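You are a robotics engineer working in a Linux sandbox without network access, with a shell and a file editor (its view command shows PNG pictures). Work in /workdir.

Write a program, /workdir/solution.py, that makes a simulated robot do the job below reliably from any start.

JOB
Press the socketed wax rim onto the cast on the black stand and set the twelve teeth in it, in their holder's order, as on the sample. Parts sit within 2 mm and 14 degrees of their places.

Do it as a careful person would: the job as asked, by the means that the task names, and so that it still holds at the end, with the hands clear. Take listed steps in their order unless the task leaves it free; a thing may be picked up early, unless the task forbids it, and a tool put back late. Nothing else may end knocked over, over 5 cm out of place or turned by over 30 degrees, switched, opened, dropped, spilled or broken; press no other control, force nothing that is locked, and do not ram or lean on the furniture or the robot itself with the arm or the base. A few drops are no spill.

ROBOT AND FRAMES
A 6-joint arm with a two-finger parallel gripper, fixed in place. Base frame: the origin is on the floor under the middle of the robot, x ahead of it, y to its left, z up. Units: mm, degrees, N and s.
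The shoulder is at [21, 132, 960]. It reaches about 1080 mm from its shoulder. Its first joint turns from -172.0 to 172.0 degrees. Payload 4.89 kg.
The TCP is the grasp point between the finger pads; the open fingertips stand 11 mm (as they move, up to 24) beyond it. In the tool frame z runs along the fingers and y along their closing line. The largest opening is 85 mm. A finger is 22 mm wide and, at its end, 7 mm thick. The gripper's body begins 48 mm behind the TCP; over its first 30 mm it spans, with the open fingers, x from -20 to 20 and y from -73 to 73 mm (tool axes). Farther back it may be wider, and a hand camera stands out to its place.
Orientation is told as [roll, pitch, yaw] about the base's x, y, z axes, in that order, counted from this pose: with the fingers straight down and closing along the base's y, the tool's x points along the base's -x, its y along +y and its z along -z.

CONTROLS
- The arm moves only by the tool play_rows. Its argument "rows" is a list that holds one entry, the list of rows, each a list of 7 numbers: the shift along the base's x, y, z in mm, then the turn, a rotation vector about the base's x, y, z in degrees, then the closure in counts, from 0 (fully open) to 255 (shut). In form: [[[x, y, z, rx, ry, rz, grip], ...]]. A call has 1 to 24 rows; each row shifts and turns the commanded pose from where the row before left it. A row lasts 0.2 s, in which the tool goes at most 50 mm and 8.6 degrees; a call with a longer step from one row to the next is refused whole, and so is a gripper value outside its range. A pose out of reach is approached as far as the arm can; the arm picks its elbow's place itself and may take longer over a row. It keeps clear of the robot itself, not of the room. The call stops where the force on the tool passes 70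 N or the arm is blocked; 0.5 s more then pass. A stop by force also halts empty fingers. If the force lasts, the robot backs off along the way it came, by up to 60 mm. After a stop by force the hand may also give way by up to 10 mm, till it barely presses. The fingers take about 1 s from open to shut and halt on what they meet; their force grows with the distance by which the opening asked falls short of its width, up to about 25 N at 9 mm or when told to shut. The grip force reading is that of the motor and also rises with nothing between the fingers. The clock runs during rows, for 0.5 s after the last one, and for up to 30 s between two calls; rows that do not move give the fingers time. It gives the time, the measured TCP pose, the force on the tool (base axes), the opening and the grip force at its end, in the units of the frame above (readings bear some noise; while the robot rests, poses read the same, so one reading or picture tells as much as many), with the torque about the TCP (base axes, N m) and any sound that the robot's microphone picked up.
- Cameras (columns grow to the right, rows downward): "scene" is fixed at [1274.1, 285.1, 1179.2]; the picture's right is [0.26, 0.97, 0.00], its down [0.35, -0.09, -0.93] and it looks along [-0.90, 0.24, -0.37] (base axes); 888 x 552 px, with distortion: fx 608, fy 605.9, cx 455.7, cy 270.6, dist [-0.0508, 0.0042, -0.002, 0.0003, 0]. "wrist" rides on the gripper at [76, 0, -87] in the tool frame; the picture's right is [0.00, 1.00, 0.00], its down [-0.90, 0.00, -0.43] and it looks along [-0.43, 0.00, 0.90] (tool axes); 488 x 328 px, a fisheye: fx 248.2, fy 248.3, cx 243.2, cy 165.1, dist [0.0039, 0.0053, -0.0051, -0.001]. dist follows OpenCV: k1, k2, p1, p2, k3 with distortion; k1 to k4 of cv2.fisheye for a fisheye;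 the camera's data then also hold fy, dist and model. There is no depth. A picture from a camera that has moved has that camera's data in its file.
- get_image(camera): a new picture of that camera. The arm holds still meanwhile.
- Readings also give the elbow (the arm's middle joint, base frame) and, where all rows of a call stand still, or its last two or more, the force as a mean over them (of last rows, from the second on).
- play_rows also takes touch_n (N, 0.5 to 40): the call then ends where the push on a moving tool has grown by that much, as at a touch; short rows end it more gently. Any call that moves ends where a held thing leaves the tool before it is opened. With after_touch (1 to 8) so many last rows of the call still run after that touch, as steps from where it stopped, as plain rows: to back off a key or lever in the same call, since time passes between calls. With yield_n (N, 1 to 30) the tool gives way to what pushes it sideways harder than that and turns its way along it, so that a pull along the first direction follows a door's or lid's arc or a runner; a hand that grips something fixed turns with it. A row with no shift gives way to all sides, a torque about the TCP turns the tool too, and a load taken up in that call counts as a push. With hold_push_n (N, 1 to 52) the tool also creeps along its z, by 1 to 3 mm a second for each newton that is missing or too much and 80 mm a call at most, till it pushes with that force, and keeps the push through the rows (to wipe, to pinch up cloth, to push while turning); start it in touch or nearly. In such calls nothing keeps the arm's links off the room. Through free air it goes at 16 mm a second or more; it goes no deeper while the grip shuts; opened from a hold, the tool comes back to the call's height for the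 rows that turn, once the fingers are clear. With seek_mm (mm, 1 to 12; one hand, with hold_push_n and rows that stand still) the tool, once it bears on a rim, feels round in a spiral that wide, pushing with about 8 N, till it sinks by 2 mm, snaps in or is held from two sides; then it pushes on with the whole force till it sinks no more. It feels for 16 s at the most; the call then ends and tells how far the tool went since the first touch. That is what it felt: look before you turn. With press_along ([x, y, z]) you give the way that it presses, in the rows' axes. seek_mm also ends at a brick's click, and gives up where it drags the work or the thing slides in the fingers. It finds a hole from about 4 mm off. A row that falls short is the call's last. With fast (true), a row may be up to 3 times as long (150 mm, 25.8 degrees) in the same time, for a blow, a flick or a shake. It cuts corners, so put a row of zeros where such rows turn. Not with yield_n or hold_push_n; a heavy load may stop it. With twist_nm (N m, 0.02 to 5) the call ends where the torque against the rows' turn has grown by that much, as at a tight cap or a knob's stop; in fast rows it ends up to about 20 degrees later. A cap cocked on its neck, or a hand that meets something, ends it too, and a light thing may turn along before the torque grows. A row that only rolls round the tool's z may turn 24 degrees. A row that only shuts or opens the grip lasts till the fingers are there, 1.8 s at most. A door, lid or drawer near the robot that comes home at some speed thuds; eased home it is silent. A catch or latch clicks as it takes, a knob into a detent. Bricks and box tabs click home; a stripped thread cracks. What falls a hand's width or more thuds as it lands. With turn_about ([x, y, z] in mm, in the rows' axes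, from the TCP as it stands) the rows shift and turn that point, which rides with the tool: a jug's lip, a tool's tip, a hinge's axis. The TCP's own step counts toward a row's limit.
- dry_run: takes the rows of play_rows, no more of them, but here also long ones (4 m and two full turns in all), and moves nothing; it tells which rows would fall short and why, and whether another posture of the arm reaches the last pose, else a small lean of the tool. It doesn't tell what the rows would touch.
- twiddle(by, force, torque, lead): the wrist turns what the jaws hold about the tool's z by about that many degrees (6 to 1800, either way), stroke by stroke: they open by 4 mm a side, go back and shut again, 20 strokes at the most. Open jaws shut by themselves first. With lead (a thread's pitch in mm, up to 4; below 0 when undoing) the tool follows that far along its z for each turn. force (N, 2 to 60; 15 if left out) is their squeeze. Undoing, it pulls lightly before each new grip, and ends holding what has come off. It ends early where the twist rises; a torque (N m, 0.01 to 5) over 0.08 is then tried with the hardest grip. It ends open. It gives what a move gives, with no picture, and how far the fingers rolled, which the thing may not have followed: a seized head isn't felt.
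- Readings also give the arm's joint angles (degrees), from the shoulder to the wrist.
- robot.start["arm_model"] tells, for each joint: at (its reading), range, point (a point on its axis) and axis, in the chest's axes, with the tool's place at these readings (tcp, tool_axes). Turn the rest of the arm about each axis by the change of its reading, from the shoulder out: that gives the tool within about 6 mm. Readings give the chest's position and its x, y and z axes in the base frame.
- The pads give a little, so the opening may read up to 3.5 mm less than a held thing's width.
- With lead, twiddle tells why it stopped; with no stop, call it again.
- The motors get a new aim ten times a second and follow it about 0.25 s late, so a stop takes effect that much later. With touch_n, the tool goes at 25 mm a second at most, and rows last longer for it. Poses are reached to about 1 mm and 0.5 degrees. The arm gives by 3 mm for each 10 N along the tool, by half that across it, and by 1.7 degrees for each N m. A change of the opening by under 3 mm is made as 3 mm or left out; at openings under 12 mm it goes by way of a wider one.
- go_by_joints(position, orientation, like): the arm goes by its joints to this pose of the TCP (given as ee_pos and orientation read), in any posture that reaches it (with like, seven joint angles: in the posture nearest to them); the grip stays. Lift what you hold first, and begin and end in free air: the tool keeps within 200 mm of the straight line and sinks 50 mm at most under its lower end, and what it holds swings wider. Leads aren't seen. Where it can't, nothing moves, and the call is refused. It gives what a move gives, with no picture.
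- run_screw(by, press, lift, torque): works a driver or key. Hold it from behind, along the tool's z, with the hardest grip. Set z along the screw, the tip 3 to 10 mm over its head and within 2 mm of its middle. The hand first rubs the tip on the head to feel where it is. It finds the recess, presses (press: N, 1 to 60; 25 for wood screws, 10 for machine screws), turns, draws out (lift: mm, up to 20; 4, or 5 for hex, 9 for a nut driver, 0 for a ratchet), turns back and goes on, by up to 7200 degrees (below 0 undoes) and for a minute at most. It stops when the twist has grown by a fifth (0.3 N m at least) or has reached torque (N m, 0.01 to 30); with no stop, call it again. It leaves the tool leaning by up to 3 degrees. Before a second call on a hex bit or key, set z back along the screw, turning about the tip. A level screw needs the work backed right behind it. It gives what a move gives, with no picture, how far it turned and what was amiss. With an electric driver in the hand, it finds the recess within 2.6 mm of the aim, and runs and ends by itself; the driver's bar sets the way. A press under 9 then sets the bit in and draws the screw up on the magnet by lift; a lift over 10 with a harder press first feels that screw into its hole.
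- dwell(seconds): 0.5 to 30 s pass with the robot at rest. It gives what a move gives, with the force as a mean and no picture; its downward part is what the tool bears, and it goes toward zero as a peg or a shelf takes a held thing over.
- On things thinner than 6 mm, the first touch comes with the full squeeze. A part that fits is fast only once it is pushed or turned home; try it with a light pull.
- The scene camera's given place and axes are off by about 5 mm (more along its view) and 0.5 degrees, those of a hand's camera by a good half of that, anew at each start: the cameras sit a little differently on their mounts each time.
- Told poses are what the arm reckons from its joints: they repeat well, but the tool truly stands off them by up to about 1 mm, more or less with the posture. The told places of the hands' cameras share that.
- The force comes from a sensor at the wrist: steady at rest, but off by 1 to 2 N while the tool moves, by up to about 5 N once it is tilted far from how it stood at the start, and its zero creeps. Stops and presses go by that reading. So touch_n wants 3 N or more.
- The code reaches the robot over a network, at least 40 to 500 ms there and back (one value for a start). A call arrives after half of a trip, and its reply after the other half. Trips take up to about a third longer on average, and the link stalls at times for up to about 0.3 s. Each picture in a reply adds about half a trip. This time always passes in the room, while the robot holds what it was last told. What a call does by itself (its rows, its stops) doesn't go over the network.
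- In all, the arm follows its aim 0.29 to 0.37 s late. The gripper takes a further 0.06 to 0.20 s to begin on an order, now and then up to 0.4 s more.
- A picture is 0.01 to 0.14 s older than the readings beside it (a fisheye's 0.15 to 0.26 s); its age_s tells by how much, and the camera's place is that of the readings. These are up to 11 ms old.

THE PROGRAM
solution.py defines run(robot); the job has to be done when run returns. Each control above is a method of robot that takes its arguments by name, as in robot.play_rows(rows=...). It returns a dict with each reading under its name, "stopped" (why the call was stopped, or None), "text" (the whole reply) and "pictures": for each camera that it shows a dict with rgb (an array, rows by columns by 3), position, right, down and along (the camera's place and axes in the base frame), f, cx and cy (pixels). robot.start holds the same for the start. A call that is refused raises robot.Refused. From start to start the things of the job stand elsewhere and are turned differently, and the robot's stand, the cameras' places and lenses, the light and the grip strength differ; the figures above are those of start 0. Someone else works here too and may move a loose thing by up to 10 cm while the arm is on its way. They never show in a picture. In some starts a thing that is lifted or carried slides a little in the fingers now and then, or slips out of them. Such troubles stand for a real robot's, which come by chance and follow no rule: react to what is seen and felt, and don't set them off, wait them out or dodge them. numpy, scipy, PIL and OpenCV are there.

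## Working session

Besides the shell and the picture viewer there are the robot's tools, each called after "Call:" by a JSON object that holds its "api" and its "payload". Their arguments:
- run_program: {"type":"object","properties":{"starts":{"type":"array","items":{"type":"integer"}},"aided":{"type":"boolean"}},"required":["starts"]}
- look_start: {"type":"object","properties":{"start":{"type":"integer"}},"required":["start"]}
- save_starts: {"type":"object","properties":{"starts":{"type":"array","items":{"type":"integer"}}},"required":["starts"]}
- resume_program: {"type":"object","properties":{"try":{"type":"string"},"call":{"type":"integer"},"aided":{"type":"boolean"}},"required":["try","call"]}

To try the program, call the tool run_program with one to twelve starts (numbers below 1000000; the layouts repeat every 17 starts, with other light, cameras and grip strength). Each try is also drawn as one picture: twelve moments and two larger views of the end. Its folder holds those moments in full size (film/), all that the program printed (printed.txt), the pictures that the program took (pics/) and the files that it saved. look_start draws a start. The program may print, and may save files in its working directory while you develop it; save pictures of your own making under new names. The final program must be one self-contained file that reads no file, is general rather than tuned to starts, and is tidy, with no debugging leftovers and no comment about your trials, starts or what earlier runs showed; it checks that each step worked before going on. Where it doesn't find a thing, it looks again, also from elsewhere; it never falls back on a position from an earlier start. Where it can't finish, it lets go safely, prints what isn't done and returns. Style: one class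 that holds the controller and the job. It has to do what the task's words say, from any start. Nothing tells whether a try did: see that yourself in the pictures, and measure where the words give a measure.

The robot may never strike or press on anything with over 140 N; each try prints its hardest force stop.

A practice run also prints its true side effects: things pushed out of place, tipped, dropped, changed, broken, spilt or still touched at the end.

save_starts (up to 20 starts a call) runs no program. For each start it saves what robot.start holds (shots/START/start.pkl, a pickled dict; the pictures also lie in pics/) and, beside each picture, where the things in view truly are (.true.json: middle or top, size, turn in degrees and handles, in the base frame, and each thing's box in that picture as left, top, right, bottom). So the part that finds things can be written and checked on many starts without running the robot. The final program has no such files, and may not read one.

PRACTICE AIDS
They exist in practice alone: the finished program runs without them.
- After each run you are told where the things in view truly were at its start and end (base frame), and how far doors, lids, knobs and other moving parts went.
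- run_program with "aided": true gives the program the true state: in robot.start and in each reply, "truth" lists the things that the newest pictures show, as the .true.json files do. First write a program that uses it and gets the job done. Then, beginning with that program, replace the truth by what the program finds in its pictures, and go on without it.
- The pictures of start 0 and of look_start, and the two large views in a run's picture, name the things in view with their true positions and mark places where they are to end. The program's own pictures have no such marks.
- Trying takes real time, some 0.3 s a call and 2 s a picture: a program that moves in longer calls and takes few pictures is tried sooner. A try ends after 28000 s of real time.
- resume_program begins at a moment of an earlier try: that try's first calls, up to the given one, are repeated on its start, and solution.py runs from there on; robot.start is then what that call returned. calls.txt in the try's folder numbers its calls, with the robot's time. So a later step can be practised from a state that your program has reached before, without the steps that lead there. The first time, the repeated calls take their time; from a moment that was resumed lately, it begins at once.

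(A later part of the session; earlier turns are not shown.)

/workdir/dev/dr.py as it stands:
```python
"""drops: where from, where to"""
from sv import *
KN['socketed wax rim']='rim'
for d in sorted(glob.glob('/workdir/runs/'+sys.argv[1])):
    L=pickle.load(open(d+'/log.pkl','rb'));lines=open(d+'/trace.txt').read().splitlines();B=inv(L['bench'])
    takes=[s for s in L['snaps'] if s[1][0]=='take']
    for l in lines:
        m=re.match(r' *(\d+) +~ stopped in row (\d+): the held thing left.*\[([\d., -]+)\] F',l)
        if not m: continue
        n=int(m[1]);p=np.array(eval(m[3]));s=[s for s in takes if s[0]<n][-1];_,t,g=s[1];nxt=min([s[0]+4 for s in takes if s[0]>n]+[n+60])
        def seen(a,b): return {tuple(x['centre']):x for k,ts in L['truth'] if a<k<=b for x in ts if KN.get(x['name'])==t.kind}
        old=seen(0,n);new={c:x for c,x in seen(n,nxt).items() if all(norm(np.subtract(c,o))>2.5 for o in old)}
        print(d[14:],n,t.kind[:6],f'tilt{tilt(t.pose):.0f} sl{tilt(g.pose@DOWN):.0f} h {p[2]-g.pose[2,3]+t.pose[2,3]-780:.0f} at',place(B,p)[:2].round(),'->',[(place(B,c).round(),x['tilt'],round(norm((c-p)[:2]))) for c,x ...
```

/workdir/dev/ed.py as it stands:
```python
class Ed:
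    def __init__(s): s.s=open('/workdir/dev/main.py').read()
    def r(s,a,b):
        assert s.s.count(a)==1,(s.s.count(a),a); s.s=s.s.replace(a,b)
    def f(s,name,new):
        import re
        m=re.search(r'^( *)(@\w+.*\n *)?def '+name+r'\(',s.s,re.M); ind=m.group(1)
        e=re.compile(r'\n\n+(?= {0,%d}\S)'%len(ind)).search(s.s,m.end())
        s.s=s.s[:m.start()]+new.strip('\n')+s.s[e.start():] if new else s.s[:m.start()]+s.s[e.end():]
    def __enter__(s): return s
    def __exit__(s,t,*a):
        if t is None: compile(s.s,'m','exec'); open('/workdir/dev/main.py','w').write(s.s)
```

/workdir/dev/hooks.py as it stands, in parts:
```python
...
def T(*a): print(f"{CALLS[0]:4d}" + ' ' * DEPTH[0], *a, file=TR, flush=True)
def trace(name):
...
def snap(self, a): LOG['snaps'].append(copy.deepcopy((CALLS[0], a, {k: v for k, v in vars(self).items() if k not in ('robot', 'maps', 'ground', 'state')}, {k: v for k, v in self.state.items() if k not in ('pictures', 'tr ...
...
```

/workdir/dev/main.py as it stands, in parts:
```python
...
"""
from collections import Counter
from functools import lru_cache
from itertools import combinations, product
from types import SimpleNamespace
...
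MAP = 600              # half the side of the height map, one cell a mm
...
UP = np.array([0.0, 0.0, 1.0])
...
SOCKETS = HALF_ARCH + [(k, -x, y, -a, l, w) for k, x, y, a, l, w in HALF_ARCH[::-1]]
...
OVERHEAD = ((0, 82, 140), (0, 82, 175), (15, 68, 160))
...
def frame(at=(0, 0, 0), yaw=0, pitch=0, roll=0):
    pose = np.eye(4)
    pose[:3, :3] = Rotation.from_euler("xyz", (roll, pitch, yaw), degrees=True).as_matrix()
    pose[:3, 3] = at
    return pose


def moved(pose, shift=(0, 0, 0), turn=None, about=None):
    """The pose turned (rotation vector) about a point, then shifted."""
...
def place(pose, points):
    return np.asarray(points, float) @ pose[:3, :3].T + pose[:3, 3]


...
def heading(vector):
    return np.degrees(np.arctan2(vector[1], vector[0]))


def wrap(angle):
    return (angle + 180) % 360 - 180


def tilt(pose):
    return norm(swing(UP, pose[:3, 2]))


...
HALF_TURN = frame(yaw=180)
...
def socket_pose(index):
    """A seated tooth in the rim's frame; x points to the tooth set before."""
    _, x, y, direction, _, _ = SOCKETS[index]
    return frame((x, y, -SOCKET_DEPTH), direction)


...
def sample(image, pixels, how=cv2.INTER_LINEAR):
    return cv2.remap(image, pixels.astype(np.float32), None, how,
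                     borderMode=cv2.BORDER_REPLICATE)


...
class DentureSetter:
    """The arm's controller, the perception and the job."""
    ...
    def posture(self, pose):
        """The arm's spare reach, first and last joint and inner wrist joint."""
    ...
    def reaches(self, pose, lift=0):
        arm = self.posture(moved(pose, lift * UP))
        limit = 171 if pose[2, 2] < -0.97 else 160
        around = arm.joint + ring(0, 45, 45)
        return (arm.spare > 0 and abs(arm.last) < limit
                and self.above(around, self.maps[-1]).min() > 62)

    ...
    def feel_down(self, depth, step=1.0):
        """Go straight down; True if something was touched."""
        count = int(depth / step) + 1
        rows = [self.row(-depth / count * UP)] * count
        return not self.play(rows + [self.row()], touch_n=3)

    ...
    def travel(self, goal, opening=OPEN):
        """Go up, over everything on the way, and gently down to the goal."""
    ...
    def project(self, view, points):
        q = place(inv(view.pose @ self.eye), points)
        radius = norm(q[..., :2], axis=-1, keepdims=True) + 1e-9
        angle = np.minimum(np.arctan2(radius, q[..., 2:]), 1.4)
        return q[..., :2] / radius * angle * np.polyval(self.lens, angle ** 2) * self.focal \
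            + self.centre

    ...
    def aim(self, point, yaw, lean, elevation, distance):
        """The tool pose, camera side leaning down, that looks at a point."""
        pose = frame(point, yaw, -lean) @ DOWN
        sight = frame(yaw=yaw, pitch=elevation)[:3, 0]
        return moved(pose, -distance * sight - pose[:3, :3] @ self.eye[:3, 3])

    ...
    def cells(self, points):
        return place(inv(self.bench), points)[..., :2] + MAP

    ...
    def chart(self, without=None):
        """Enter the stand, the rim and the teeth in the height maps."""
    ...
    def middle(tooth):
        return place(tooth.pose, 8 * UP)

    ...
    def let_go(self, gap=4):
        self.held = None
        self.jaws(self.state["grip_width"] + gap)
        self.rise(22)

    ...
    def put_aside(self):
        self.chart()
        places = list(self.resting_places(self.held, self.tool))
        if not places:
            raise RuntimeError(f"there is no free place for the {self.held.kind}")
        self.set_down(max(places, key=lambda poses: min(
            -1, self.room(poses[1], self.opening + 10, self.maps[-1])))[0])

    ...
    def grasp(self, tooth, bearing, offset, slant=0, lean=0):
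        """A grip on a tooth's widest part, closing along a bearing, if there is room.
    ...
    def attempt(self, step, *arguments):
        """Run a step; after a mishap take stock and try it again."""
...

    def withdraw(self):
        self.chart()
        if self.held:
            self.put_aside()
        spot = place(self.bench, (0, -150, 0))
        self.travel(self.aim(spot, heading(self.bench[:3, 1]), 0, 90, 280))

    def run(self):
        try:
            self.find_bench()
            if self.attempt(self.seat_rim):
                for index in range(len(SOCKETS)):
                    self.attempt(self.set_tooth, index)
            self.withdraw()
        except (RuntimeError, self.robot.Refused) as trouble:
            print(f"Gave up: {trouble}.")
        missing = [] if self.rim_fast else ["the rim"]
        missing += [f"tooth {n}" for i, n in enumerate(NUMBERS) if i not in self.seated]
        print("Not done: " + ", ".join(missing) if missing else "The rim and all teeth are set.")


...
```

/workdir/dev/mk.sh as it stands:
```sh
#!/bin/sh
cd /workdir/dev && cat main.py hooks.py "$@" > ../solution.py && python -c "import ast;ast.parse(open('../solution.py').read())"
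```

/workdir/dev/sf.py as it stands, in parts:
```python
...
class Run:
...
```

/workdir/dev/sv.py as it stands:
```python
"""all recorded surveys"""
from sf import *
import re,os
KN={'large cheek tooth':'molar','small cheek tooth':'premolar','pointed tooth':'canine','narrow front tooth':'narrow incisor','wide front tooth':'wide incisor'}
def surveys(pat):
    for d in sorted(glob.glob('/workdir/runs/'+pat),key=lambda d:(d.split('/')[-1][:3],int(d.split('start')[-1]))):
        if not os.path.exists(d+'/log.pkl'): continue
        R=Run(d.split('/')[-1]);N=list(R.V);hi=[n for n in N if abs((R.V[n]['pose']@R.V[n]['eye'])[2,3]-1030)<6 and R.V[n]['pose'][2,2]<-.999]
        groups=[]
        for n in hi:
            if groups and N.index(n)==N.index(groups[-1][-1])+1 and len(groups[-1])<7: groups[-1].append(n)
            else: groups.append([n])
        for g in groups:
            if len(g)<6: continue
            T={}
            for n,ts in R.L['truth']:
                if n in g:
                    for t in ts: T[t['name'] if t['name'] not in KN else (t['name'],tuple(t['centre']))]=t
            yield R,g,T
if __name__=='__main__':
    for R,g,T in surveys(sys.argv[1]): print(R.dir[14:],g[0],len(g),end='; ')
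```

```bash
cd /workdir/dev && cat > e11.py <<'E'
from ed import *
with Ed() as e:
    e.f('withdraw', '''
    def review(self):
        """Take a last look from above: where a tooth is gone, the wax shows."""
        self.chart()
        view = self.look_at(place(self.rim.pose, 12 * UP), [], OVERHEAD)
        for index, seat in list(self.seated.items()):
            pixel = self.project(view, place(self.rim.pose @ seat, 9 * UP))
            if sample(view.red, pixel[None, None])[0, 0] > 0.3:
                del self.seated[index]

    def withdraw(self):
        """Put down whatever is still held, and raise the hand clear of the work."""
        if self.held:
            with suppress(RuntimeError):
                self.put_aside()
        if self.held:
            with suppress(RuntimeError):
                self.feel_down(self.held.pose[2, 3] - self.bench[2, 3], 3)
                self.let_go()
        self.chart()
        spot = place(self.bench, (0, -150, 0))
        self.travel(self.aim(spot, heading(self.bench[:3, 1]), 0, 90, 280))
''')
    e.r("from collections import Counter\n","from collections import Counter\nfrom contextlib import suppress\n")
    e.r("""                    self.attempt(self.set_tooth, index)
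""","""                    self.attempt(self.set_tooth, index)
                self.attempt(self.review)
""")
E
python e11.py && cat >> hooks.py <<'E'
_review = DentureSetter.review
def review(self):
    seated = dict(self.seated); got = []
    look_at = self.look_at
    self.look_at = lambda *a: got.append(look_at(*a)) or got[-1]
    _review(self)
    v = got[-1]
    T('review', np.array([sample(v.red, self.project(v, place(self.rim.pose @ s, 9 * UP))[None, None])[0, 0] for s in seated.values()]))
DentureSetter.review = review
E
./mk.sh && cat > ck.py <<'E'
"""final truth of aided runs against the sockets"""
from sv import *
for d in sorted(glob.glob('/workdir/runs/'+sys.argv[1]),key=lambda d:(d.split('/')[-1][:3],int(d.split('start')[-1]))):
    L=pickle.load(open(d+'/log.pkl','rb'));ts=L['truth'][-1][1]
    rim=[t for t in ts if 'rim' in t['name']];teeth=[t for t in ts if t['name'] in KN and t['centre'][2]>835]
    if not rim: print(d[14:],'no rim');continue
    P=frame(rim[0]['centre'],rim[0]['yaw']);S=[P@socket_pose(i) for i in range(12)];c=np.mean([t['centre'] for t in teeth],0)-np.mean([s[:3,3] for s in S],0)
    out=[]
    for i,s in enumerate(S):
        t=min(teeth,key=lambda t:norm((t['centre']-s[:3,3]-c)[:2]))
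        out.append((KN[t['name']]==SOCKETS[i][0],norm((t['centre']-s[:3,3]-c)[:2]),abs(wrap(2*(t['yaw']-heading(s[:3,0]))))/2,t['tilt'],t['foot_top_z'][0]))
    o=np.array(out,float);rv=[l for l in open(d+'/trace.txt') if 'review' in l]
    print(d[14:],len(teeth),'kinds',int(o[:,0].sum()),'max off/yaw/tilt',o[:,1:4].max(0).round(1),'foot',o[:,4].min(),o[:,4].max(),'red',max(map(float,rv[-1].split('[')[1].split(']')[0].split())) if rv else '')
E
python ck.py '025*'
```

```text
025_start2 12 kinds 12 max off/yaw/tilt [0.6 4.  0. ] foot 840.0 841.0 red 
025_start4 12 kinds 12 max off/yaw/tilt [0.8 4.  0. ] foot 841.0 841.0 red 
025_start7 12 kinds 12 max off/yaw/tilt [0.7 3.2 0. ] foot 840.0 841.0 red 
025_start12 12 kinds 12 max off/yaw/tilt [0.7 2.  0. ] foot 841.0 841.0 red 
025_start13 12 kinds 12 max off/yaw/tilt [0.6 2.6 0. ] foot 840.0 841.0 red 
025_start15 12 kinds 12 max off/yaw/tilt [0.6 3.4 0. ] foot 841.0 841.0 red 
025_start16 12 kinds 12 max off/yaw/tilt [0.6 2.  0. ] foot 841.0 841.0 red 
```

Call:
{"api": "run_program", "payload": {"starts": [29,30,31,32,33,34,35,36,37,38,39,40], "aided": true}}

```text
start 29: the program ran to its end; ended at 1599 s after 815 calls; force stops 0; side effects: none; picture: runs/026_start29/film.png
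truly, at the start (base frame, mm): cast stand middle [480.0, 408.0, 809.0], turned -42.0 degrees; large cheek tooth middle [340.0, 460.0, 787.0], turned 122.0 degrees; small cheek tooth middle [412.0, 375.0, 787.0], turned -155.0 degrees; small cheek tooth middle [360.0, 534.0, 787.0], turned 157.0 degrees; pointed tooth middle [388.0, 655.0, 788.0], turned 153.0 degrees; narrow front tooth middle [530.0, 373.0, 783.0], turned -118.0 degrees; wide front tooth middle [319.0, 488.0, 788.0], turned -21.0 degrees; wide front tooth middle [377.0, 606.0, 788.0], turned -105.0 degrees; narrow front tooth middle [343.0, 586.0, 787.0], turned -175.0 degrees; pointed tooth middle [459.0, 652.0, 788.0], turned 57.0 degrees; small cheek tooth middle [479.0, 311.0, 787.0], turned -94.0 degrees; small cheek tooth middle [566.0, 428.0, 787.0], turned 118.0 degrees; socketed wax rim middle [395.0, 484.0, 788.0], turned -47.0 degrees; tall snuffing thimble middle [523.0, 651.0, 797.0], turned -45.0 degrees; tooth holder middle [580.0, 481.0, 786.0], turned -45.0 degrees; hot rim plate middle [498.0, 733.0, 789.0], turned -42.0 degrees
truly, at the end (base frame, mm): cast stand middle [480.0, 408.0, 809.0], turned -42.0 degrees; large cheek tooth middle [471.0, 433.0, 847.0], turned -123.0 degrees; small cheek tooth middle [463.0, 419.0, 847.0], turned 67.0 degrees; small cheek tooth middle [498.0, 397.0, 847.0], turned 33.0 degrees; pointed tooth middle [485.0, 390.0, 849.0], turned 20.0 degrees; narrow front tooth middle [460.0, 403.0, 848.0], turned 90.0 degrees; wide front tooth middle [469.0, 389.0, 848.0], turned -18.0 degrees; wide front tooth middle [462.0, 395.0, 848.0], turned 114.0 degrees; narrow front tooth middle [477.0, 388.0, 848.0], turned -174.0 degrees; pointed tooth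 middle [461.0, 411.0, 849.0], turned 77.0 degrees; small cheek tooth middle [492.0, 393.0, 847.0], turned -150.0 degrees; small cheek tooth middle [467.0, 425.0, 847.0], turned 63.0 degrees; large cheek tooth middle [506.0, 402.0, 847.0], turned -142.0 degrees; socketed wax rim middle [478.0, 407.0, 838.0], turned -42.0 degrees; tooth holder middle [580.0, 481.0, 786.0], turned -45.0 degrees; sample denture middle [605.0, 293.0, 803.0], turned -49.0 degrees
truly, parts that move: kitchen scale tare button slides from 0 (shut) to 2 (open) mm: -0 at the start, -0 to -0 on the way, -0 at the end; top drawer slides from 0 (shut) to 320 (open) mm: 0 at the start, 0 to 0 on the way, 0 at the end
Trouble: the premolar is not where it was.
Trouble: the wide incisor slipped out of the fingers.
Trouble: the narrow incisor slipped out of the fingers.
The rim and all teeth are set.
calls 815 clock 1598.8 cpu 46

start 30: the program ran to its end; ended at 1941 s after 992 calls; force stops 0; side effects: none; picture: runs/026_start30/film.png
truly, at the start (base frame, mm): cast stand middle [636.0, 235.0, 809.0], turned -7.0 degrees; large cheek tooth middle [474.0, 442.0, 787.0], turned 143.0 degrees; socketed wax rim middle [529.0, 376.0, 788.0], turned 44.0 degrees; sample denture middle [746.0, 152.0, 803.0], turned -49.0 degrees
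truly, at the end (base frame, mm): cast stand middle [636.0, 235.0, 809.0], turned -7.0 degrees; large cheek tooth middle [577.0, 310.0, 787.0], turned -130.0 degrees; small cheek tooth middle [617.0, 234.0, 847.0], turned -76.0 degrees; small cheek tooth middle [615.0, 241.0, 847.0], turned 97.0 degrees; pointed tooth middle [619.0, 226.0, 849.0], turned 111.0 degrees; narrow front tooth middle [623.0, 219.0, 848.0], turned 125.0 degrees; wide front tooth middle [629.0, 213.0, 848.0], turned 148.0 degrees; wide front tooth middle [639.0, 212.0, 848.0], turned 17.0 degrees; narrow front tooth middle [645.0, 216.0, 848.0], turned 41.0 degrees; pointed tooth middle [651.0, 222.0, 849.0], turned 56.0 degrees; small cheek tooth middle [655.0, 229.0, 847.0], turned -118.0 degrees; small cheek tooth middle [658.0, 236.0, 847.0], turned -112.0 degrees; large cheek tooth middle [661.0, 245.0, 847.0], turned 73.0 degrees; socketed wax rim middle [636.0, 233.0, 838.0], turned -7.0 degrees; sample denture middle [746.0, 152.0, 803.0], turned -49.0 degrees; tooth holder middle [721.0, 340.0, 786.0], turned -45.0 degrees
truly, parts that move: curing box door turns from 0 (shut) to 115 (open) degrees: 0 at the start, 0 to 0 on the way, 0 at the end; start button slides from 0 (shut) to 3 (open) mm: -0 at the start, -0 to -0 on the way, -0 at the end; top drawer slides from 0 (shut) to 320 (open) mm: 0 at the start, 0 to 0 on the way, 0 at the end; kitchen scale tare button slides from 0 (shut) to 2 (open) mm: -0 at the start, -0 to -0 on the way, -0 at the end; rag wheel turns from 0 (shut) to 360 (open) degrees: 0 at the start, 0 to 0 on the way, 0 at the end; lathe switch turns from 0 (shut) to 44 (open) degrees: -0 at the start, -0 to -0 on the way, -0 at the end; tooth box lid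 turns from 0 (shut) to 170 (open) degrees: -0 at the start, -0 to -0 on the way, -0 at the end; middle drawer slides from 0 (shut) to 320 (open) mm: 0 at the start, 0 to 0 on the way, 0 at the end
Trouble: the molar slipped out of the fingers.
Trouble: the premolar slipped out of the fingers.
Trouble: the canine slipped out of the fingers.
Trouble: there is no room to grip the molar.
Trouble: there is no room to grip the molar.
Trouble: there is no room to grip the molar.
Trouble: there is no room to grip the molar.
Trouble: there is no room to grip the molar.
Traceback (most recent call last):
  File "solution.py", line 1642, in run
    try: D.run()
         ~~~~~^^
  File "solution.py", line 1566, in run
    self.attempt(self.set_tooth, index)
    ~~~~~~~~~~~~^^^^^^^^^^^^^^^^^^^^^^^
  File "solution.py", line 1528, in attempt
    self.take_stock(shift)
    ~~~~~~~~~~~~~~~^^^^^^^
  File "solution.py", line 1651, in take_stock
    if self.nstock > MAXT[0] + 1 or CALLS[0] > 1500: raise KeyError('dev abort')
                                                     ^^^^^^^^^^^^^^^^^^^^^^^^^^^
KeyError: 'dev abort'
calls 992 clock 1940.3 cpu 71

start 31: the program ran to its end; ended at 1278 s after 693 calls; force stops 0; side effects: none; picture: runs/026_start31/film.png
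truly, at the start (base frame, mm): cast stand middle [589.0, 363.0, 809.0], turned 69.0 degrees; socketed wax rim middle [446.0, 491.0, 788.0], turned 40.0 degrees; sample denture middle [711.0, 258.0, 803.0], turned -49.0 degrees; tooth holder middle [686.0, 445.0, 786.0], turned -45.0 degrees
truly, at the end (base frame, mm): cast stand middle [589.0, 363.0, 809.0], turned 69.0 degrees; large cheek tooth middle [568.0, 345.0, 847.0], turned 169.0 degrees; small cheek tooth middle [599.0, 380.0, 847.0], turned 139.0 degrees; small cheek tooth middle [577.0, 344.0, 847.0], turned 175.0 degrees; pointed tooth middle [604.0, 374.0, 849.0], turned -50.0 degrees; narrow front tooth middle [601.0, 346.0, 848.0], turned 21.0 degrees; wide front tooth middle [611.0, 360.0, 848.0], turned -86.0 degrees; wide front tooth middle [608.0, 351.0, 848.0], turned -134.0 degrees; narrow front tooth middle [609.0, 367.0, 848.0], turned -63.0 degrees; pointed tooth middle [593.0, 344.0, 849.0], turned -171.0 degrees; small cheek tooth middle [593.0, 384.0, 847.0], turned -36.0 degrees; small cheek tooth middle [585.0, 344.0, 847.0], turned -179.0 degrees; large cheek tooth middle [584.0, 389.0, 847.0], turned -30.0 degrees; socketed wax rim middle [591.0, 362.0, 838.0], turned 70.0 degrees; tooth holder middle [686.0, 445.0, 786.0], turned -45.0 degrees; sample denture middle [711.0, 258.0, 803.0], turned -49.0 degrees
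truly, parts that move: curing box door turns from 0 (shut) to 115 (open) degrees: 0 at the start, 0 to 0 on the way, 0 at the end; start button slides from 0 (shut) to 3 (open) mm: -0 at the start, -0 to -0 on the way, -0 at the end; top drawer slides from 0 (shut) to 320 (open) mm: 0 at the start, 0 to 0 on the way, 0 at the end; tooth box lid turns from 0 (shut) to 170 (open) degrees: -0 at the start, -0 to -0 on the way, -0 at the end; kitchen scale tare button slides from 0 (shut) to 2 (open) mm: -0 at the start, -0 to -0 on the way, -0 at the end; rag wheel turns from 0 (shut) to 360 (open) degrees: 0 at the start, 0 to 0 on the way, 0 at the end; lathe switch turns from 0 (shut) to 44 (open) degrees: -0 at the start, -0 to -0 on the way, -0 at the end; middle drawer slides from 0 (shut) to 320 (open) mm: 0 at the start, 0 to 0 on the way, 0 at the end
The rim and all teeth are set.
calls 693 clock 1278.4 cpu 31

start 32: the program ran to its end; ended at 1206 s after 614 calls; force stops 0; side effects: none; picture: runs/026_start32/film.png
truly, at the start (base frame, mm): cast stand middle [485.0, 494.0, 809.0], turned 43.0 degrees; large cheek tooth middle [532.0, 346.0, 787.0], turned -142.0 degrees; small cheek tooth middle [495.0, 707.0, 787.0], turned 113.0 degrees; small cheek tooth middle [517.0, 419.0, 787.0], turned 128.0 degrees; pointed tooth middle [499.0, 388.0, 788.0], turned -116.0 degrees; narrow front tooth middle [737.0, 341.0, 783.0], turned 68.0 degrees; wide front tooth middle [786.0, 393.0, 788.0], turned -61.0 degrees; wide front tooth middle [533.0, 438.0, 788.0], turned -113.0 degrees; narrow front tooth middle [723.0, 387.0, 787.0], turned 162.0 degrees; small cheek tooth middle [441.0, 656.0, 787.0], turned -94.0 degrees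; small cheek tooth middle [587.0, 413.0, 787.0], turned 56.0 degrees; large cheek tooth middle [564.0, 469.0, 787.0], turned -135.0 degrees; socketed wax rim middle [347.0, 579.0, 788.0], turned 179.0 degrees
truly, at the end (base frame, mm): cast stand middle [485.0, 494.0, 809.0], turned 43.0 degrees; large cheek tooth middle [459.0, 489.0, 847.0], turned -39.0 degrees; small cheek tooth middle [467.0, 483.0, 847.0], turned -35.0 degrees; small cheek tooth middle [473.0, 479.0, 847.0], turned -27.0 degrees; pointed tooth middle [480.0, 475.0, 849.0], turned -21.0 degrees; narrow front tooth middle [488.0, 474.0, 848.0], turned 171.0 degrees; wide front tooth middle [503.0, 480.0, 848.0], turned 65.0 degrees; wide front tooth middle [496.0, 474.0, 848.0], turned 15.0 degrees; narrow front tooth middle [505.0, 488.0, 848.0], turned -94.0 degrees; pointed tooth middle [504.0, 496.0, 849.0], turned -79.0 degrees; small cheek tooth middle [502.0, 503.0, 847.0], turned 109.0 degrees; small cheek tooth middle [499.0, 510.0, 847.0], turned -65.0 degrees; large cheek tooth middle [495.0, 519.0, 847.0], turned 119.0 degrees; socketed wax rim middle [487.0, 492.0, 838.0], turned 40.0 degrees; tooth holder middle [615.0, 516.0, 786.0], turned -45.0 degrees; sample denture middle [640.0, 329.0, 803.0], turned -49.0 degrees
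truly, parts that move: kitchen scale tare button slides from 0 (shut) to 2 (open) mm: -0 at the start, -0 to -0 on the way, -0 at the end; top drawer slides from 0 (shut) to 320 (open) mm: 0 at the start, 0 to 0 on the way, 0 at the end
The rim and all teeth are set.
calls 614 clock 1206.1 cpu 27

start 33: the program ran to its end; ended at 1545 s after 784 calls; force stops 0; side effects: none; picture: runs/026_start33/film.png
truly, at the start (base frame, mm): cast stand middle [659.0, 385.0, 809.0], turned -42.0 degrees; socketed wax rim middle [517.0, 561.0, 788.0], turned -81.0 degrees; tooth holder middle [721.0, 481.0, 786.0], turned -45.0 degrees; sample denture middle [746.0, 293.0, 803.0], turned -49.0 degrees; tall snuffing thimble middle [665.0, 651.0, 797.0], turned -45.0 degrees
truly, at the end (base frame, mm): cast stand middle [591.0, 389.0, 809.0], turned -42.0 degrees; large cheek tooth middle [617.0, 383.0, 847.0], turned -142.0 degrees; small cheek tooth middle [603.0, 374.0, 847.0], turned 28.0 degrees; small cheek tooth middle [610.0, 378.0, 847.0], turned -146.0 degrees; pointed tooth middle [596.0, 370.0, 849.0], turned 21.0 degrees; narrow front tooth middle [571.0, 384.0, 848.0], turned 90.0 degrees; wide front tooth middle [573.0, 375.0, 848.0], turned -66.0 degrees; wide front tooth middle [580.0, 369.0, 848.0], turned 163.0 degrees; narrow front tooth middle [588.0, 369.0, 848.0], turned 8.0 degrees; pointed tooth middle [572.0, 392.0, 849.0], turned 76.0 degrees; small cheek tooth middle [575.0, 399.0, 847.0], turned -111.0 degrees; small cheek tooth middle [578.0, 406.0, 847.0], turned -114.0 degrees; large cheek tooth middle [582.0, 414.0, 847.0], turned -122.0 degrees; socketed wax rim middle [590.0, 387.0, 838.0], turned -42.0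 degrees; tooth holder middle [721.0, 481.0, 786.0], turned -45.0 degrees; sample denture middle [746.0, 293.0, 803.0], turned -49.0 degrees
truly, parts that move: curing box door turns from 0 (shut) to 115 (open) degrees: 0 at the start, 0 to 0 on the way, 0 at the end; start button slides from 0 (shut) to 3 (open) mm: -0 at the start, -0 to -0 on the way, -0 at the end; top drawer slides from 0 (shut) to 320 (open) mm: 0 at the start, 0 to 0 on the way, 0 at the end; tooth box lid turns from 0 (shut) to 170 (open) degrees: -0 at the start, -0 to -0 on the way, -0 at the end; kitchen scale tare button slides from 0 (shut) to 2 (open) mm: -0 at the start, -0 to -0 on the way, -0 at the end; middle drawer slides from 0 (shut) to 320 (open) mm: 0 at the start, 0 to 0 on the way, 0 at the end; rag wheel turns from 0 (shut) to 360 (open) degrees: 0 at the start, 0 to 0 on the way, 0 at the end; lathe switch turns from 0 (shut) to 44 (open) degrees: -0 at the start, -0 to -0 on the way, -0 at the end
Trouble: the cast could not be measured.
Trouble: the wide incisor was not gripped as planned.
The rim and all teeth are set.
calls 784 clock 1544.9 cpu 40

start 34: the program ran to its end; ended at 1215 s after 640 calls; force stops 0; side effects: none; picture: runs/026_start34/film.png
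truly, at the start (base frame, mm): cast stand middle [643.0, 477.0, 809.0], turned -180.0 degrees; small cheek tooth middle [519.0, 483.0, 787.0], turned -21.0 degrees; small cheek tooth middle [840.0, 414.0, 787.0], turned -148.0 degrees; pointed tooth middle [847.0, 454.0, 788.0], turned -178.0 degrees; narrow front tooth middle [717.0, 536.0, 795.0], turned -163.0 degrees; wide front tooth middle [593.0, 651.0, 783.0], turned 97.0 degrees; narrow front tooth middle [835.0, 383.0, 787.0], turned 121.0 degrees; pointed tooth middle [506.0, 508.0, 788.0], turned 2.0 degrees; small cheek tooth middle [699.0, 416.0, 787.0], turned 128.0 degrees; small cheek tooth middle [752.0, 491.0, 795.0], turned 172.0 degrees; large cheek tooth middle [844.0, 494.0, 787.0], turned -87.0 degrees; socketed wax rim middle [543.0, 550.0, 788.0], turned -37.0 degrees
truly, at the end (base frame, mm): cast stand middle [643.0, 477.0, 809.0], turned -180.0 degrees; large cheek tooth middle [619.0, 464.0, 847.0], turned 78.0 degrees; small cheek tooth middle [664.0, 474.0, 847.0], turned 105.0 degrees; small cheek tooth middle [623.0, 481.0, 847.0], turned -112.0 degrees; pointed tooth middle [627.0, 488.0, 849.0], turned -118.0 degrees; narrow front tooth middle [631.0, 494.0, 848.0], turned -135.0 degrees; wide front tooth middle [648.0, 499.0, 848.0], turned 156.0 degrees; wide front tooth middle [638.0, 499.0, 848.0], turned 24.0 degrees; narrow front tooth middle [654.0, 494.0, 848.0], turned 132.0 degrees; pointed tooth middle [658.0, 488.0, 849.0], turned 121.0 degrees; small cheek tooth middle [662.0, 481.0, 847.0], turned -73.0 degrees; small cheek tooth middle [621.0, 473.0, 847.0], turned 75.0 degrees; large cheek tooth middle [666.0, 464.0, 847.0], turned -79.0 degrees; socketed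 wax rim middle [643.0, 479.0, 838.0], turned -180.0 degrees; tooth holder middle [721.0, 552.0, 786.0], turned -45.0 degrees; sample denture middle [746.0, 364.0, 803.0], turned -49.0 degrees
truly, parts that move: kitchen scale tare button slides from 0 (shut) to 2 (open) mm: -0 at the start, -0 to -0 on the way, -0 at the end; top drawer slides from 0 (shut) to 320 (open) mm: 0 at the start, 0 to 0 on the way, 0 at the end
The rim and all teeth are set.
calls 640 clock 1215.1 cpu 31

start 35: the program ran to its end; ended at 1521 s after 625 calls; force stops 0; side effects: none; picture: runs/026_start35/film.png
truly, at the start (base frame, mm): cast stand middle [536.0, 386.0, 809.0], turned 53.0 degrees; large cheek tooth middle [556.0, 544.0, 795.0], turned 2.0 degrees; small cheek tooth middle [539.0, 485.0, 787.0], turned -60.0 degrees; small cheek tooth middle [377.0, 514.0, 787.0], turned 16.0 degrees; pointed tooth middle [403.0, 548.0, 788.0], turned -131.0 degrees; wide front tooth middle [708.0, 367.0, 783.0], turned -104.0 degrees; wide front tooth middle [440.0, 640.0, 788.0], turned -118.0 degrees; narrow front tooth middle [512.0, 474.0, 787.0], turned -74.0 degrees; pointed tooth middle [439.0, 429.0, 788.0], turned 147.0 degrees; small cheek tooth middle [533.0, 520.0, 787.0], turned 137.0 degrees; small cheek tooth middle [562.0, 463.0, 787.0], turned 119.0 degrees; large cheek tooth middle [751.0, 409.0, 787.0], turned 26.0 degrees; socketed wax rim middle [466.0, 508.0, 788.0], turned 128.0 degrees; sample denture middle [640.0, 329.0, 803.0], turned -49.0 degrees
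truly, at the end (base frame, mm): cast stand middle [536.0, 386.0, 809.0], turned 53.0 degrees; large cheek tooth middle [512.0, 375.0, 847.0], turned 155.0 degrees; small cheek tooth middle [527.0, 369.0, 847.0], turned 165.0 degrees; small cheek tooth middle [521.0, 371.0, 847.0], turned 160.0 degrees; pointed tooth middle [554.0, 393.0, 849.0], turned 116.0 degrees; narrow front tooth middle [544.0, 367.0, 848.0], turned -174.0 degrees; wide front tooth middle [551.0, 370.0, 848.0], turned 31.0 degrees; wide front tooth middle [557.0, 378.0, 848.0], turned 80.0 degrees; narrow front tooth middle [556.0, 386.0, 848.0], turned -77.0 degrees; pointed tooth middle [536.0, 367.0, 849.0], turned 175.0 degrees; small cheek tooth middle [545.0, 406.0, 847.0], turned 130.0 degrees; small cheek tooth middle [550.0, 400.0, 847.0], turned -56.0 degrees; large cheek tooth middle [539.0, 413.0, 847.0], turned -45.0 degrees; socketed wax rim middle [538.0, 385.0, 838.0], turned 55.0 degrees; tooth holder middle [615.0, 516.0, 786.0], turned -45.0 degrees; sample denture middle [640.0, 329.0, 803.0], turned -49.0 degrees
truly, parts that move: curing box door turns from 0 (shut) to 115 (open) degrees: 0 at the start, 0 to 0 on the way, 0 at the end; start button slides from 0 (shut) to 3 (open) mm: -0 at the start, -0 to -0 on the way, -0 at the end; top drawer slides from 0 (shut) to 320 (open) mm: 0 at the start, 0 to 0 on the way, 0 at the end; kitchen scale tare button slides from 0 (shut) to 2 (open) mm: -0 at the start, -0 to -0 on the way, -0 at the end; rag wheel turns from 0 (shut) to 360 (open) degrees: 0 at the start, 0 to 0 on the way, 0 at the end; lathe switch turns from 0 (shut) to 44 (open) degrees: -0 at the start, -0 to -0 on the way, -0 at the end; middle drawer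 slides from 0 (shut) to 320 (open) mm: 0 at the start, 0 to 0 on the way, 0 at the end; tooth box lid turns from 0 (shut) to 170 (open) degrees: -0 at the start, -0 to -0 on the way, -0 at the end
The rim and all teeth are set.
calls 625 clock 1520.9 cpu 28

start 36: the program ran to its end; ended at 1145 s after 598 calls; force stops 0; side effects: none; picture: runs/026_start36/film.png
truly, at the start (base frame, mm): cast stand middle [626.0, 423.0, 809.0], turned -148.0 degrees; large cheek tooth middle [746.0, 388.0, 787.0], turned 8.0 degrees; small cheek tooth middle [631.0, 560.0, 787.0], turned -170.0 degrees; pointed tooth middle [945.0, 299.0, 788.0], turned 124.0 degrees; narrow front tooth middle [580.0, 367.0, 783.0], turned 69.0 degrees; wide front tooth middle [719.0, 303.0, 788.0], turned 130.0 degrees; wide front tooth middle [664.0, 346.0, 788.0], turned 165.0 degrees; narrow front tooth middle [766.0, 360.0, 787.0], turned 97.0 degrees; pointed tooth middle [688.0, 299.0, 788.0], turned 41.0 degrees; small cheek tooth middle [665.0, 557.0, 787.0], turned -110.0 degrees; small cheek tooth middle [732.0, 258.0, 787.0], turned -150.0 degrees; large cheek tooth middle [698.0, 366.0, 787.0], turned 10.0 degrees; socketed wax rim middle [558.0, 544.0, 788.0], turned 127.0 degrees; sample denture middle [817.0, 223.0, 803.0], turned -49.0 degrees
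truly, at the end (base frame, mm): cast stand middle [626.0, 423.0, 809.0], turned -148.0 degrees; large cheek tooth middle [612.0, 400.0, 847.0], turned -70.0 degrees; small cheek tooth middle [608.0, 417.0, 847.0], turned -81.0 degrees; small cheek tooth middle [610.0, 409.0, 847.0], turned -76.0 degrees; pointed tooth middle [634.0, 441.0, 849.0], turned -29.0 degrees; narrow front tooth middle [627.0, 444.0, 848.0], turned -17.0 degrees; wide front tooth middle [611.0, 441.0, 848.0], turned 54.0 degrees; wide front tooth middle [619.0, 445.0, 848.0], turned 6.0 degrees; narrow front tooth middle [608.0, 432.0, 848.0], turned 78.0 degrees; pointed tooth middle [607.0, 425.0, 849.0], turned -88.0 degrees; small cheek tooth middle [641.0, 436.0, 847.0], turned -38.0 degrees; small cheek tooth middle [647.0, 431.0, 847.0], turned -44.0 degrees; large cheek tooth middle [653.0, 425.0, 847.0], turned -50.0 degrees; socketed wax rim middle [625.0, 426.0, 838.0], turned -149.0 degrees; tooth holder middle [792.0, 410.0, 786.0], turned -45.0 degrees; sample denture middle [817.0, 223.0, 803.0], turned -49.0 degrees
truly, parts that move: kitchen scale tare button slides from 0 (shut) to 2 (open) mm: -0 at the start, -0 to -0 on the way, -0 at the end; top drawer slides from 0 (shut) to 320 (open) mm: 0 at the start, 0 to 0 on the way, 0 at the end
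The rim and all teeth are set.
calls 598 clock 1145.0 cpu 26

start 37: the program ran to its end; ended at 1290 s after 582 calls; force stops 0; side effects: none; picture: runs/026_start37/film.png
truly, at the start (base frame, mm): cast stand middle [610.0, 437.0, 809.0], turned -82.0 degrees; socketed wax rim middle [494.0, 555.0, 788.0], turned -81.0 degrees
truly, at the end (base frame, mm): cast stand middle [610.0, 437.0, 809.0], turned -82.0 degrees; large cheek tooth middle [626.0, 416.0, 847.0], turned -1.0 degrees; small cheek tooth middle [616.0, 416.0, 847.0], turned -7.0 degrees; small cheek tooth middle [609.0, 418.0, 847.0], turned -13.0 degrees; pointed tooth middle [601.0, 420.0, 849.0], turned -21.0 degrees; narrow front tooth middle [591.0, 445.0, 848.0], turned 49.0 degrees; wide front tooth middle [588.0, 429.0, 848.0], turned -57.0 degrees; wide front tooth middle [587.0, 439.0, 848.0], turned 73.0 degrees; narrow front tooth middle [594.0, 423.0, 848.0], turned 145.0 degrees; pointed tooth middle [597.0, 451.0, 849.0], turned 37.0 degrees; small cheek tooth middle [610.0, 459.0, 847.0], turned -156.0 degrees; small cheek tooth middle [603.0, 456.0, 847.0], turned 29.0 degrees; large cheek tooth middle [619.0, 462.0, 847.0], turned -163.0 degrees; socketed wax rim middle [607.0, 437.0, 838.0], turned -82.0 degrees; tooth holder middle [721.0, 481.0, 786.0], turned -45.0 degrees; sample denture middle [746.0, 293.0, 803.0], turned -49.0 degrees
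truly, parts that move: curing box door turns from 0 (shut) to 115 (open) degrees: 0 at the start, 0 to 0 on the way, 0 at the end; top drawer slides from 0 (shut) to 320 (open) mm: 0 at the start, 0 to 0 on the way, 0 at the end; tooth box lid turns from 0 (shut) to 170 (open) degrees: -0 at the start, -0 to -0 on the way, -0 at the end; kitchen scale tare button slides from 0 (shut) to 2 (open) mm: -0 at the start, -0 to -0 on the way, -0 at the end; start button slides from 0 (shut) to 3 (open) mm: -0 at the start, -0 to -0 on the way, -0 at the end; lathe switch turns from 0 (shut) to 44 (open) degrees: -0 at the start, -0 to -0 on the way, -0 at the end; rag wheel turns from 0 (shut) to 360 (open) degrees: 0 at the start, 0 to 0 on the way, 0 at the end; tooth box lid turns from 0 (shut) to 170 (open) degrees: -0 at the start, -0 to -0 on the way, -0 at the end
The rim and all teeth are set.
calls 582 clock 1290.0 cpu 26

start 38: the program ran to its end; ended at 1215 s after 674 calls; force stops 0; side effects: none; picture: runs/026_start38/film.png
truly, at the start (base frame, mm): cast stand middle [599.0, 506.0, 809.0], turned -47.0 degrees; large cheek tooth middle [508.0, 539.0, 787.0], turned 144.0 degrees; small cheek tooth middle [503.0, 643.0, 787.0], turned 40.0 degrees; small cheek tooth middle [541.0, 679.0, 787.0], turned 71.0 degrees; pointed tooth middle [788.0, 456.0, 788.0], turned 69.0 degrees; narrow front tooth middle [642.0, 547.0, 783.0], turned -20.0 degrees; wide front tooth middle [503.0, 571.0, 788.0], turned -19.0 degrees; narrow front tooth middle [647.0, 448.0, 787.0], turned 122.0 degrees; pointed tooth middle [456.0, 603.0, 788.0], turned 145.0 degrees; small cheek tooth middle [792.0, 548.0, 787.0], turned 60.0 degrees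; small cheek tooth middle [608.0, 626.0, 783.0], turned 123.0 degrees; large cheek tooth middle [806.0, 436.0, 787.0], turned 66.0 degrees; socketed wax rim middle [408.0, 644.0, 788.0], turned -49.0 degrees
truly, at the end (base frame, mm): cast stand middle [599.0, 506.0, 809.0], turned -47.0 degrees; large cheek tooth middle [592.0, 532.0, 847.0], turned 55.0 degrees; small cheek tooth middle [610.0, 489.0, 847.0], turned 23.0 degrees; small cheek tooth middle [616.0, 493.0, 847.0], turned 29.0 degrees; pointed tooth middle [602.0, 487.0, 849.0], turned 15.0 degrees; narrow front tooth middle [579.0, 502.0, 848.0], turned 85.0 degrees; wide front tooth middle [579.0, 493.0, 848.0], turned -71.0 degrees; wide front tooth middle [586.0, 487.0, 848.0], turned 158.0 degrees; narrow front tooth middle [594.0, 485.0, 848.0], turned -178.0 degrees; pointed tooth middle [580.0, 509.0, 849.0], turned -107.0 degrees; small cheek tooth middle [583.0, 517.0, 847.0], turned -118.0 degrees; small cheek tooth middle [586.0, 524.0, 847.0], turned 59.0 degrees; large cheek tooth middle [624.0, 498.0, 847.0], turned 34.0 degrees; socketed wax rim middle [597.0, 504.0, 838.0], turned -46.0 degrees; tooth holder middle [693.0, 584.0, 786.0], turned -44.0 degrees; sample denture middle [711.0, 400.0, 803.0], turned -49.0 degrees
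truly, parts that move: kitchen scale tare button slides from 0 (shut) to 2 (open) mm: -0 at the start, -0 to -0 on the way, -0 at the end; top drawer slides from 0 (shut) to 320 (open) mm: 0 at the start, 0 to 0 on the way, 0 at the end
The rim and all teeth are set.
calls 674 clock 1215.5 cpu 30

start 39: the program ran to its end; ended at 1584 s after 660 calls; force stops 0; side effects: none; picture: runs/026_start39/film.png
truly, at the start (base frame, mm): cast stand middle [551.0, 478.0, 809.0], turned 165.0 degrees; socketed wax rim middle [519.0, 697.0, 788.0], turned 54.0 degrees; sample denture middle [746.0, 364.0, 803.0], turned -49.0 degrees; tooth holder middle [721.0, 552.0, 786.0], turned -45.0 degrees
truly, at the end (base frame, mm): cast stand middle [551.0, 478.0, 809.0], turned 165.0 degrees; large cheek tooth middle [525.0, 473.0, 847.0], turned 63.0 degrees; small cheek tooth middle [571.0, 476.0, 847.0], turned -86.0 degrees; small cheek tooth middle [534.0, 487.0, 847.0], turned 52.0 degrees; pointed tooth middle [570.0, 484.0, 849.0], turned 101.0 degrees; narrow front tooth middle [567.0, 491.0, 848.0], turned -67.0 degrees; wide front tooth middle [563.0, 498.0, 848.0], turned -42.0 degrees; wide front tooth middle [553.0, 501.0, 848.0], turned -173.0 degrees; narrow front tooth middle [546.0, 498.0, 848.0], turned -149.0 degrees; pointed tooth middle [540.0, 493.0, 849.0], turned 44.0 degrees; small cheek tooth middle [571.0, 468.0, 847.0], turned 90.0 degrees; small cheek tooth middle [530.0, 481.0, 847.0], turned -124.0 degrees; large cheek tooth middle [570.0, 459.0, 847.0], turned 83.0 degrees; socketed wax rim middle [552.0, 481.0, 838.0], turned 163.0 degrees; tooth holder middle [721.0, 552.0, 786.0], turned -45.0 degrees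; sample denture middle [746.0, 364.0, 803.0], turned -49.0 degrees
truly, parts that move: curing box door turns from 0 (shut) to 115 (open) degrees: 0 at the start, 0 to 0 on the way, 0 at the end; top drawer slides from 0 (shut) to 320 (open) mm: 0 at the start, 0 to 0 on the way, 0 at the end; tooth box lid turns from 0 (shut) to 170 (open) degrees: -0 at the start, -0 to -0 on the way, -0 at the end; kitchen scale tare button slides from 0 (shut) to 2 (open) mm: -0 at the start, -0 to -0 on the way, -0 at the end; start button slides from 0 (shut) to 3 (open) mm: -0 at the start, -0 to -0 on the way, -0 at the end; lathe switch turns from 0 (shut) to 44 (open) degrees: -0 at the start, -0 to -0 on the way, -0 at the end; rag wheel turns from 0 (shut) to 360 (open) degrees: 0 at the start, 0 to 0 on the way, 0 at the end; middle drawer slides from 0 (shut) to 320 (open) mm: 0 at the start, 0 to 0 on the way, 0 at the end
The rim and all teeth are set.
calls 660 clock 1583.6 cpu 31

start 40: the program ran to its end; ended at 2036 s after 1019 calls; force stops 0; side effects: none; picture: runs/026_start40/film.png
truly, at the start (base frame, mm): cast stand middle [702.0, 374.0, 809.0], turned -109.0 degrees; socketed wax rim middle [512.0, 521.0, 788.0], turned 137.0 degrees
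truly, at the end (base frame, mm): cast stand middle [702.0, 374.0, 809.0], turned -109.0 degrees; large cheek tooth middle [707.0, 347.0, 847.0], turned -29.0 degrees; small cheek tooth middle [698.0, 352.0, 847.0], turned -35.0 degrees; small cheek tooth middle [692.0, 357.0, 847.0], turned -40.0 degrees; pointed tooth middle [687.0, 362.0, 849.0], turned 134.0 degrees; narrow front tooth middle [689.0, 390.0, 848.0], turned -157.0 degrees; wide front tooth middle [682.0, 385.0, 848.0], turned -134.0 degrees; wide front tooth middle [679.0, 376.0, 848.0], turned 95.0 degrees; narrow front tooth middle [682.0, 369.0, 848.0], turned 119.0 degrees; pointed tooth middle [697.0, 392.0, 849.0], turned 11.0 degrees; small cheek tooth middle [705.0, 393.0, 847.0], turned 2.0 degrees; small cheek tooth middle [712.0, 392.0, 847.0], turned 176.0 degrees; large cheek tooth middle [722.0, 392.0, 847.0], turned 172.0 degrees; socketed wax rim middle [700.0, 374.0, 838.0], turned -109.0 degrees; tooth holder middle [792.0, 481.0, 786.0], turned -45.0 degrees; sample denture middle [817.0, 293.0, 803.0], turned -49.0 degrees
truly, parts that move: curing box door turns from 0 (shut) to 115 (open) degrees: 0 at the start, 0 to 0 on the way, 0 at the end; top drawer slides from 0 (shut) to 320 (open) mm: 0 at the start, 0 to 0 on the way, 0 at the end; tooth box lid turns from 0 (shut) to 170 (open) degrees: -0 at the start, -0 to -0 on the way, -0 at the end; kitchen scale tare button slides from 0 (shut) to 2 (open) mm: -0 at the start, -0 to -0 on the way, -0 at the end; start button slides from 0 (shut) to 3 (open) mm: -0 at the start, -0 to -0 on the way, -0 at the end; rag wheel turns from 0 (shut) to 360 (open) degrees: 0 at the start, 0 to 0 on the way, 0 at the end; lathe switch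 turns from 0 (shut) to 44 (open) degrees: -0 at the start, -0 to -0 on the way, -0 at the end; tooth box lid turns from 0 (shut) to 170 (open) degrees: -0 at the start, -0 to -0 on the way, -0 at the end
Trouble: the wide incisor slipped out of the fingers.
Trouble: the narrow incisor slipped out of the fingers.
Trouble: the narrow incisor slipped out of the fingers.
The rim and all teeth are set.
calls 1019 clock 2036.3 cpu 53
```

```bash
cd /workdir/dev && python ck.py '026*'; python dr.py '026*' | grep -v ' rim '; cat > t13.py <<'E'
from sv import *
R=Run('026_start30');D=R.D
i=[k for k,s in enumerate(R.L['snaps']) if s[1][0]=='choose' and s[1][1]==11][0]
n,a=R.snap(i);print(n,a,[(t.kind,D.cells(D.middle(t))-MAP,tilt(t.pose),t.pose[2,3]) for t in D.loose])
t=[t for t in D.loose if t.kind=='molar'][0];D.chart(without=t)
for side,offset in product((1,-1),(8.3,-8.3)):
    g=D.grasp(t,heading(side*t.pose[:3,1]),offset)
    goal=socket_pose(11)@(HALF_TURN if side*offset>0 else np.eye(4))
    if g:
        q=D.rim.pose@goal@inv(t.pose)@g.pose;a=D.posture(moved(q,20*UP))
        print(side,offset,g.cost,D.reaches(q,20),a.spare,a.last)
    else: print(side,offset,None)
h=D.maps[0];im=np.clip(h*3,0,255).astype(np.uint8)[MAP-260:MAP+200,MAP-400:MAP+330];im=cv2.cvtColor(im,cv2.COLOR_GRAY2BGR)
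cv2.circle(im,tuple((D.cells(D.middle(t))-(MAP-400,MAP-260)).astype(int)),6,(0,0,255),1);cv2.imwrite('/workdir/v/a.png',im[::-1])
E
python t13.py
```

```text
026_start29 12 kinds 12 max off/yaw/tilt [0.7 3.  0. ] foot 841.0 841.0 red 0.04
026_start30 11 kinds 11 max off/yaw/tilt [7.5 3.8 0. ] foot 840.0 841.0 red 
026_start31 12 kinds 12 max off/yaw/tilt [0.9 1.4 0. ] foot 840.0 841.0 red 0.1
026_start32 12 kinds 12 max off/yaw/tilt [0.6 2.4 0. ] foot 840.0 841.0 red 0.07
026_start33 12 kinds 12 max off/yaw/tilt [0.6 2.4 0. ] foot 841.0 841.0 red 0.03
026_start34 12 kinds 12 max off/yaw/tilt [0.8 4.  0. ] foot 841.0 841.0 red 0.08
026_start35 12 kinds 12 max off/yaw/tilt [0.9 1.  0. ] foot 840.0 841.0 red 0.08
026_start36 12 kinds 12 max off/yaw/tilt [0.9 1.4 0. ] foot 841.0 841.0 red 0.09
026_start37 12 kinds 12 max off/yaw/tilt [0.7 1.4 0. ] foot 841.0 841.0 red 0.12
026_start38 12 kinds 12 max off/yaw/tilt [0.8 3.  0. ] foot 840.0 841.0 red 0.09
026_start39 12 kinds 12 max off/yaw/tilt [0.6 1.6 0. ] foot 841.0 841.0 red 0.07
026_start40 12 kinds 12 max off/yaw/tilt [0.7 2.  0. ] foot 840.0 841.0 red 0.1
026_start29 415 wide i tilt0 sl0 h 21 at [-182.  -49.] -> [(array([-224.,  -66.,    3.]), 96, 45)]
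026_start29 599 narrow tilt0 sl0 h 25 at [-47. -31.] -> [(array([-73., -37.,   3.]), 84, 26)]
026_start30 266 molar tilt0 sl0 h 78 at [ 26. -54.] -> [(array([ -74., -123.,    7.]), 180, 121)]
026_start30 434 premol tilt0 sl0 h 87 at [ 29. -76.] -> [(array([ 30., -39.,   3.]), 80, 37)]
026_start30 511 canine tilt0 sl0 h 26 at [ 23. -55.] -> [(array([ 93., -36.,   4.]), 85, 73)]
026_start33 463 wide i tilt103 sl62 h 5 at [-225.  -69.] -> [(array([-201.,  -57.,    4.]), 83, 27)]
026_start40 445 wide i tilt0 sl0 h 25 at [  6. -39.] -> [(array([ 10., -50.,   4.]), 83, 11)]
026_start40 596 narrow tilt95 sl56 h 33 at [-71. -36.] -> [(array([-80., -51.,   3.]), 83, 18)]
026_start40 687 narrow tilt0 sl0 h 25 at [ 14. -38.] -> [(array([  9., -88.,   3.]), 104, 50)]
912 ('choose', 11) [('molar', array([ -73.23, -123.41]), np.float64(179.52099570973405), np.float64(793.4184358189013))]
1 8.3 1.380650855990166 False 38.54085898372227 83.04043007529683
1 -8.3 None
-1 8.3 None
-1 -8.3 1.380650855990166 False 38.54085898372227 -96.9595699247032
```

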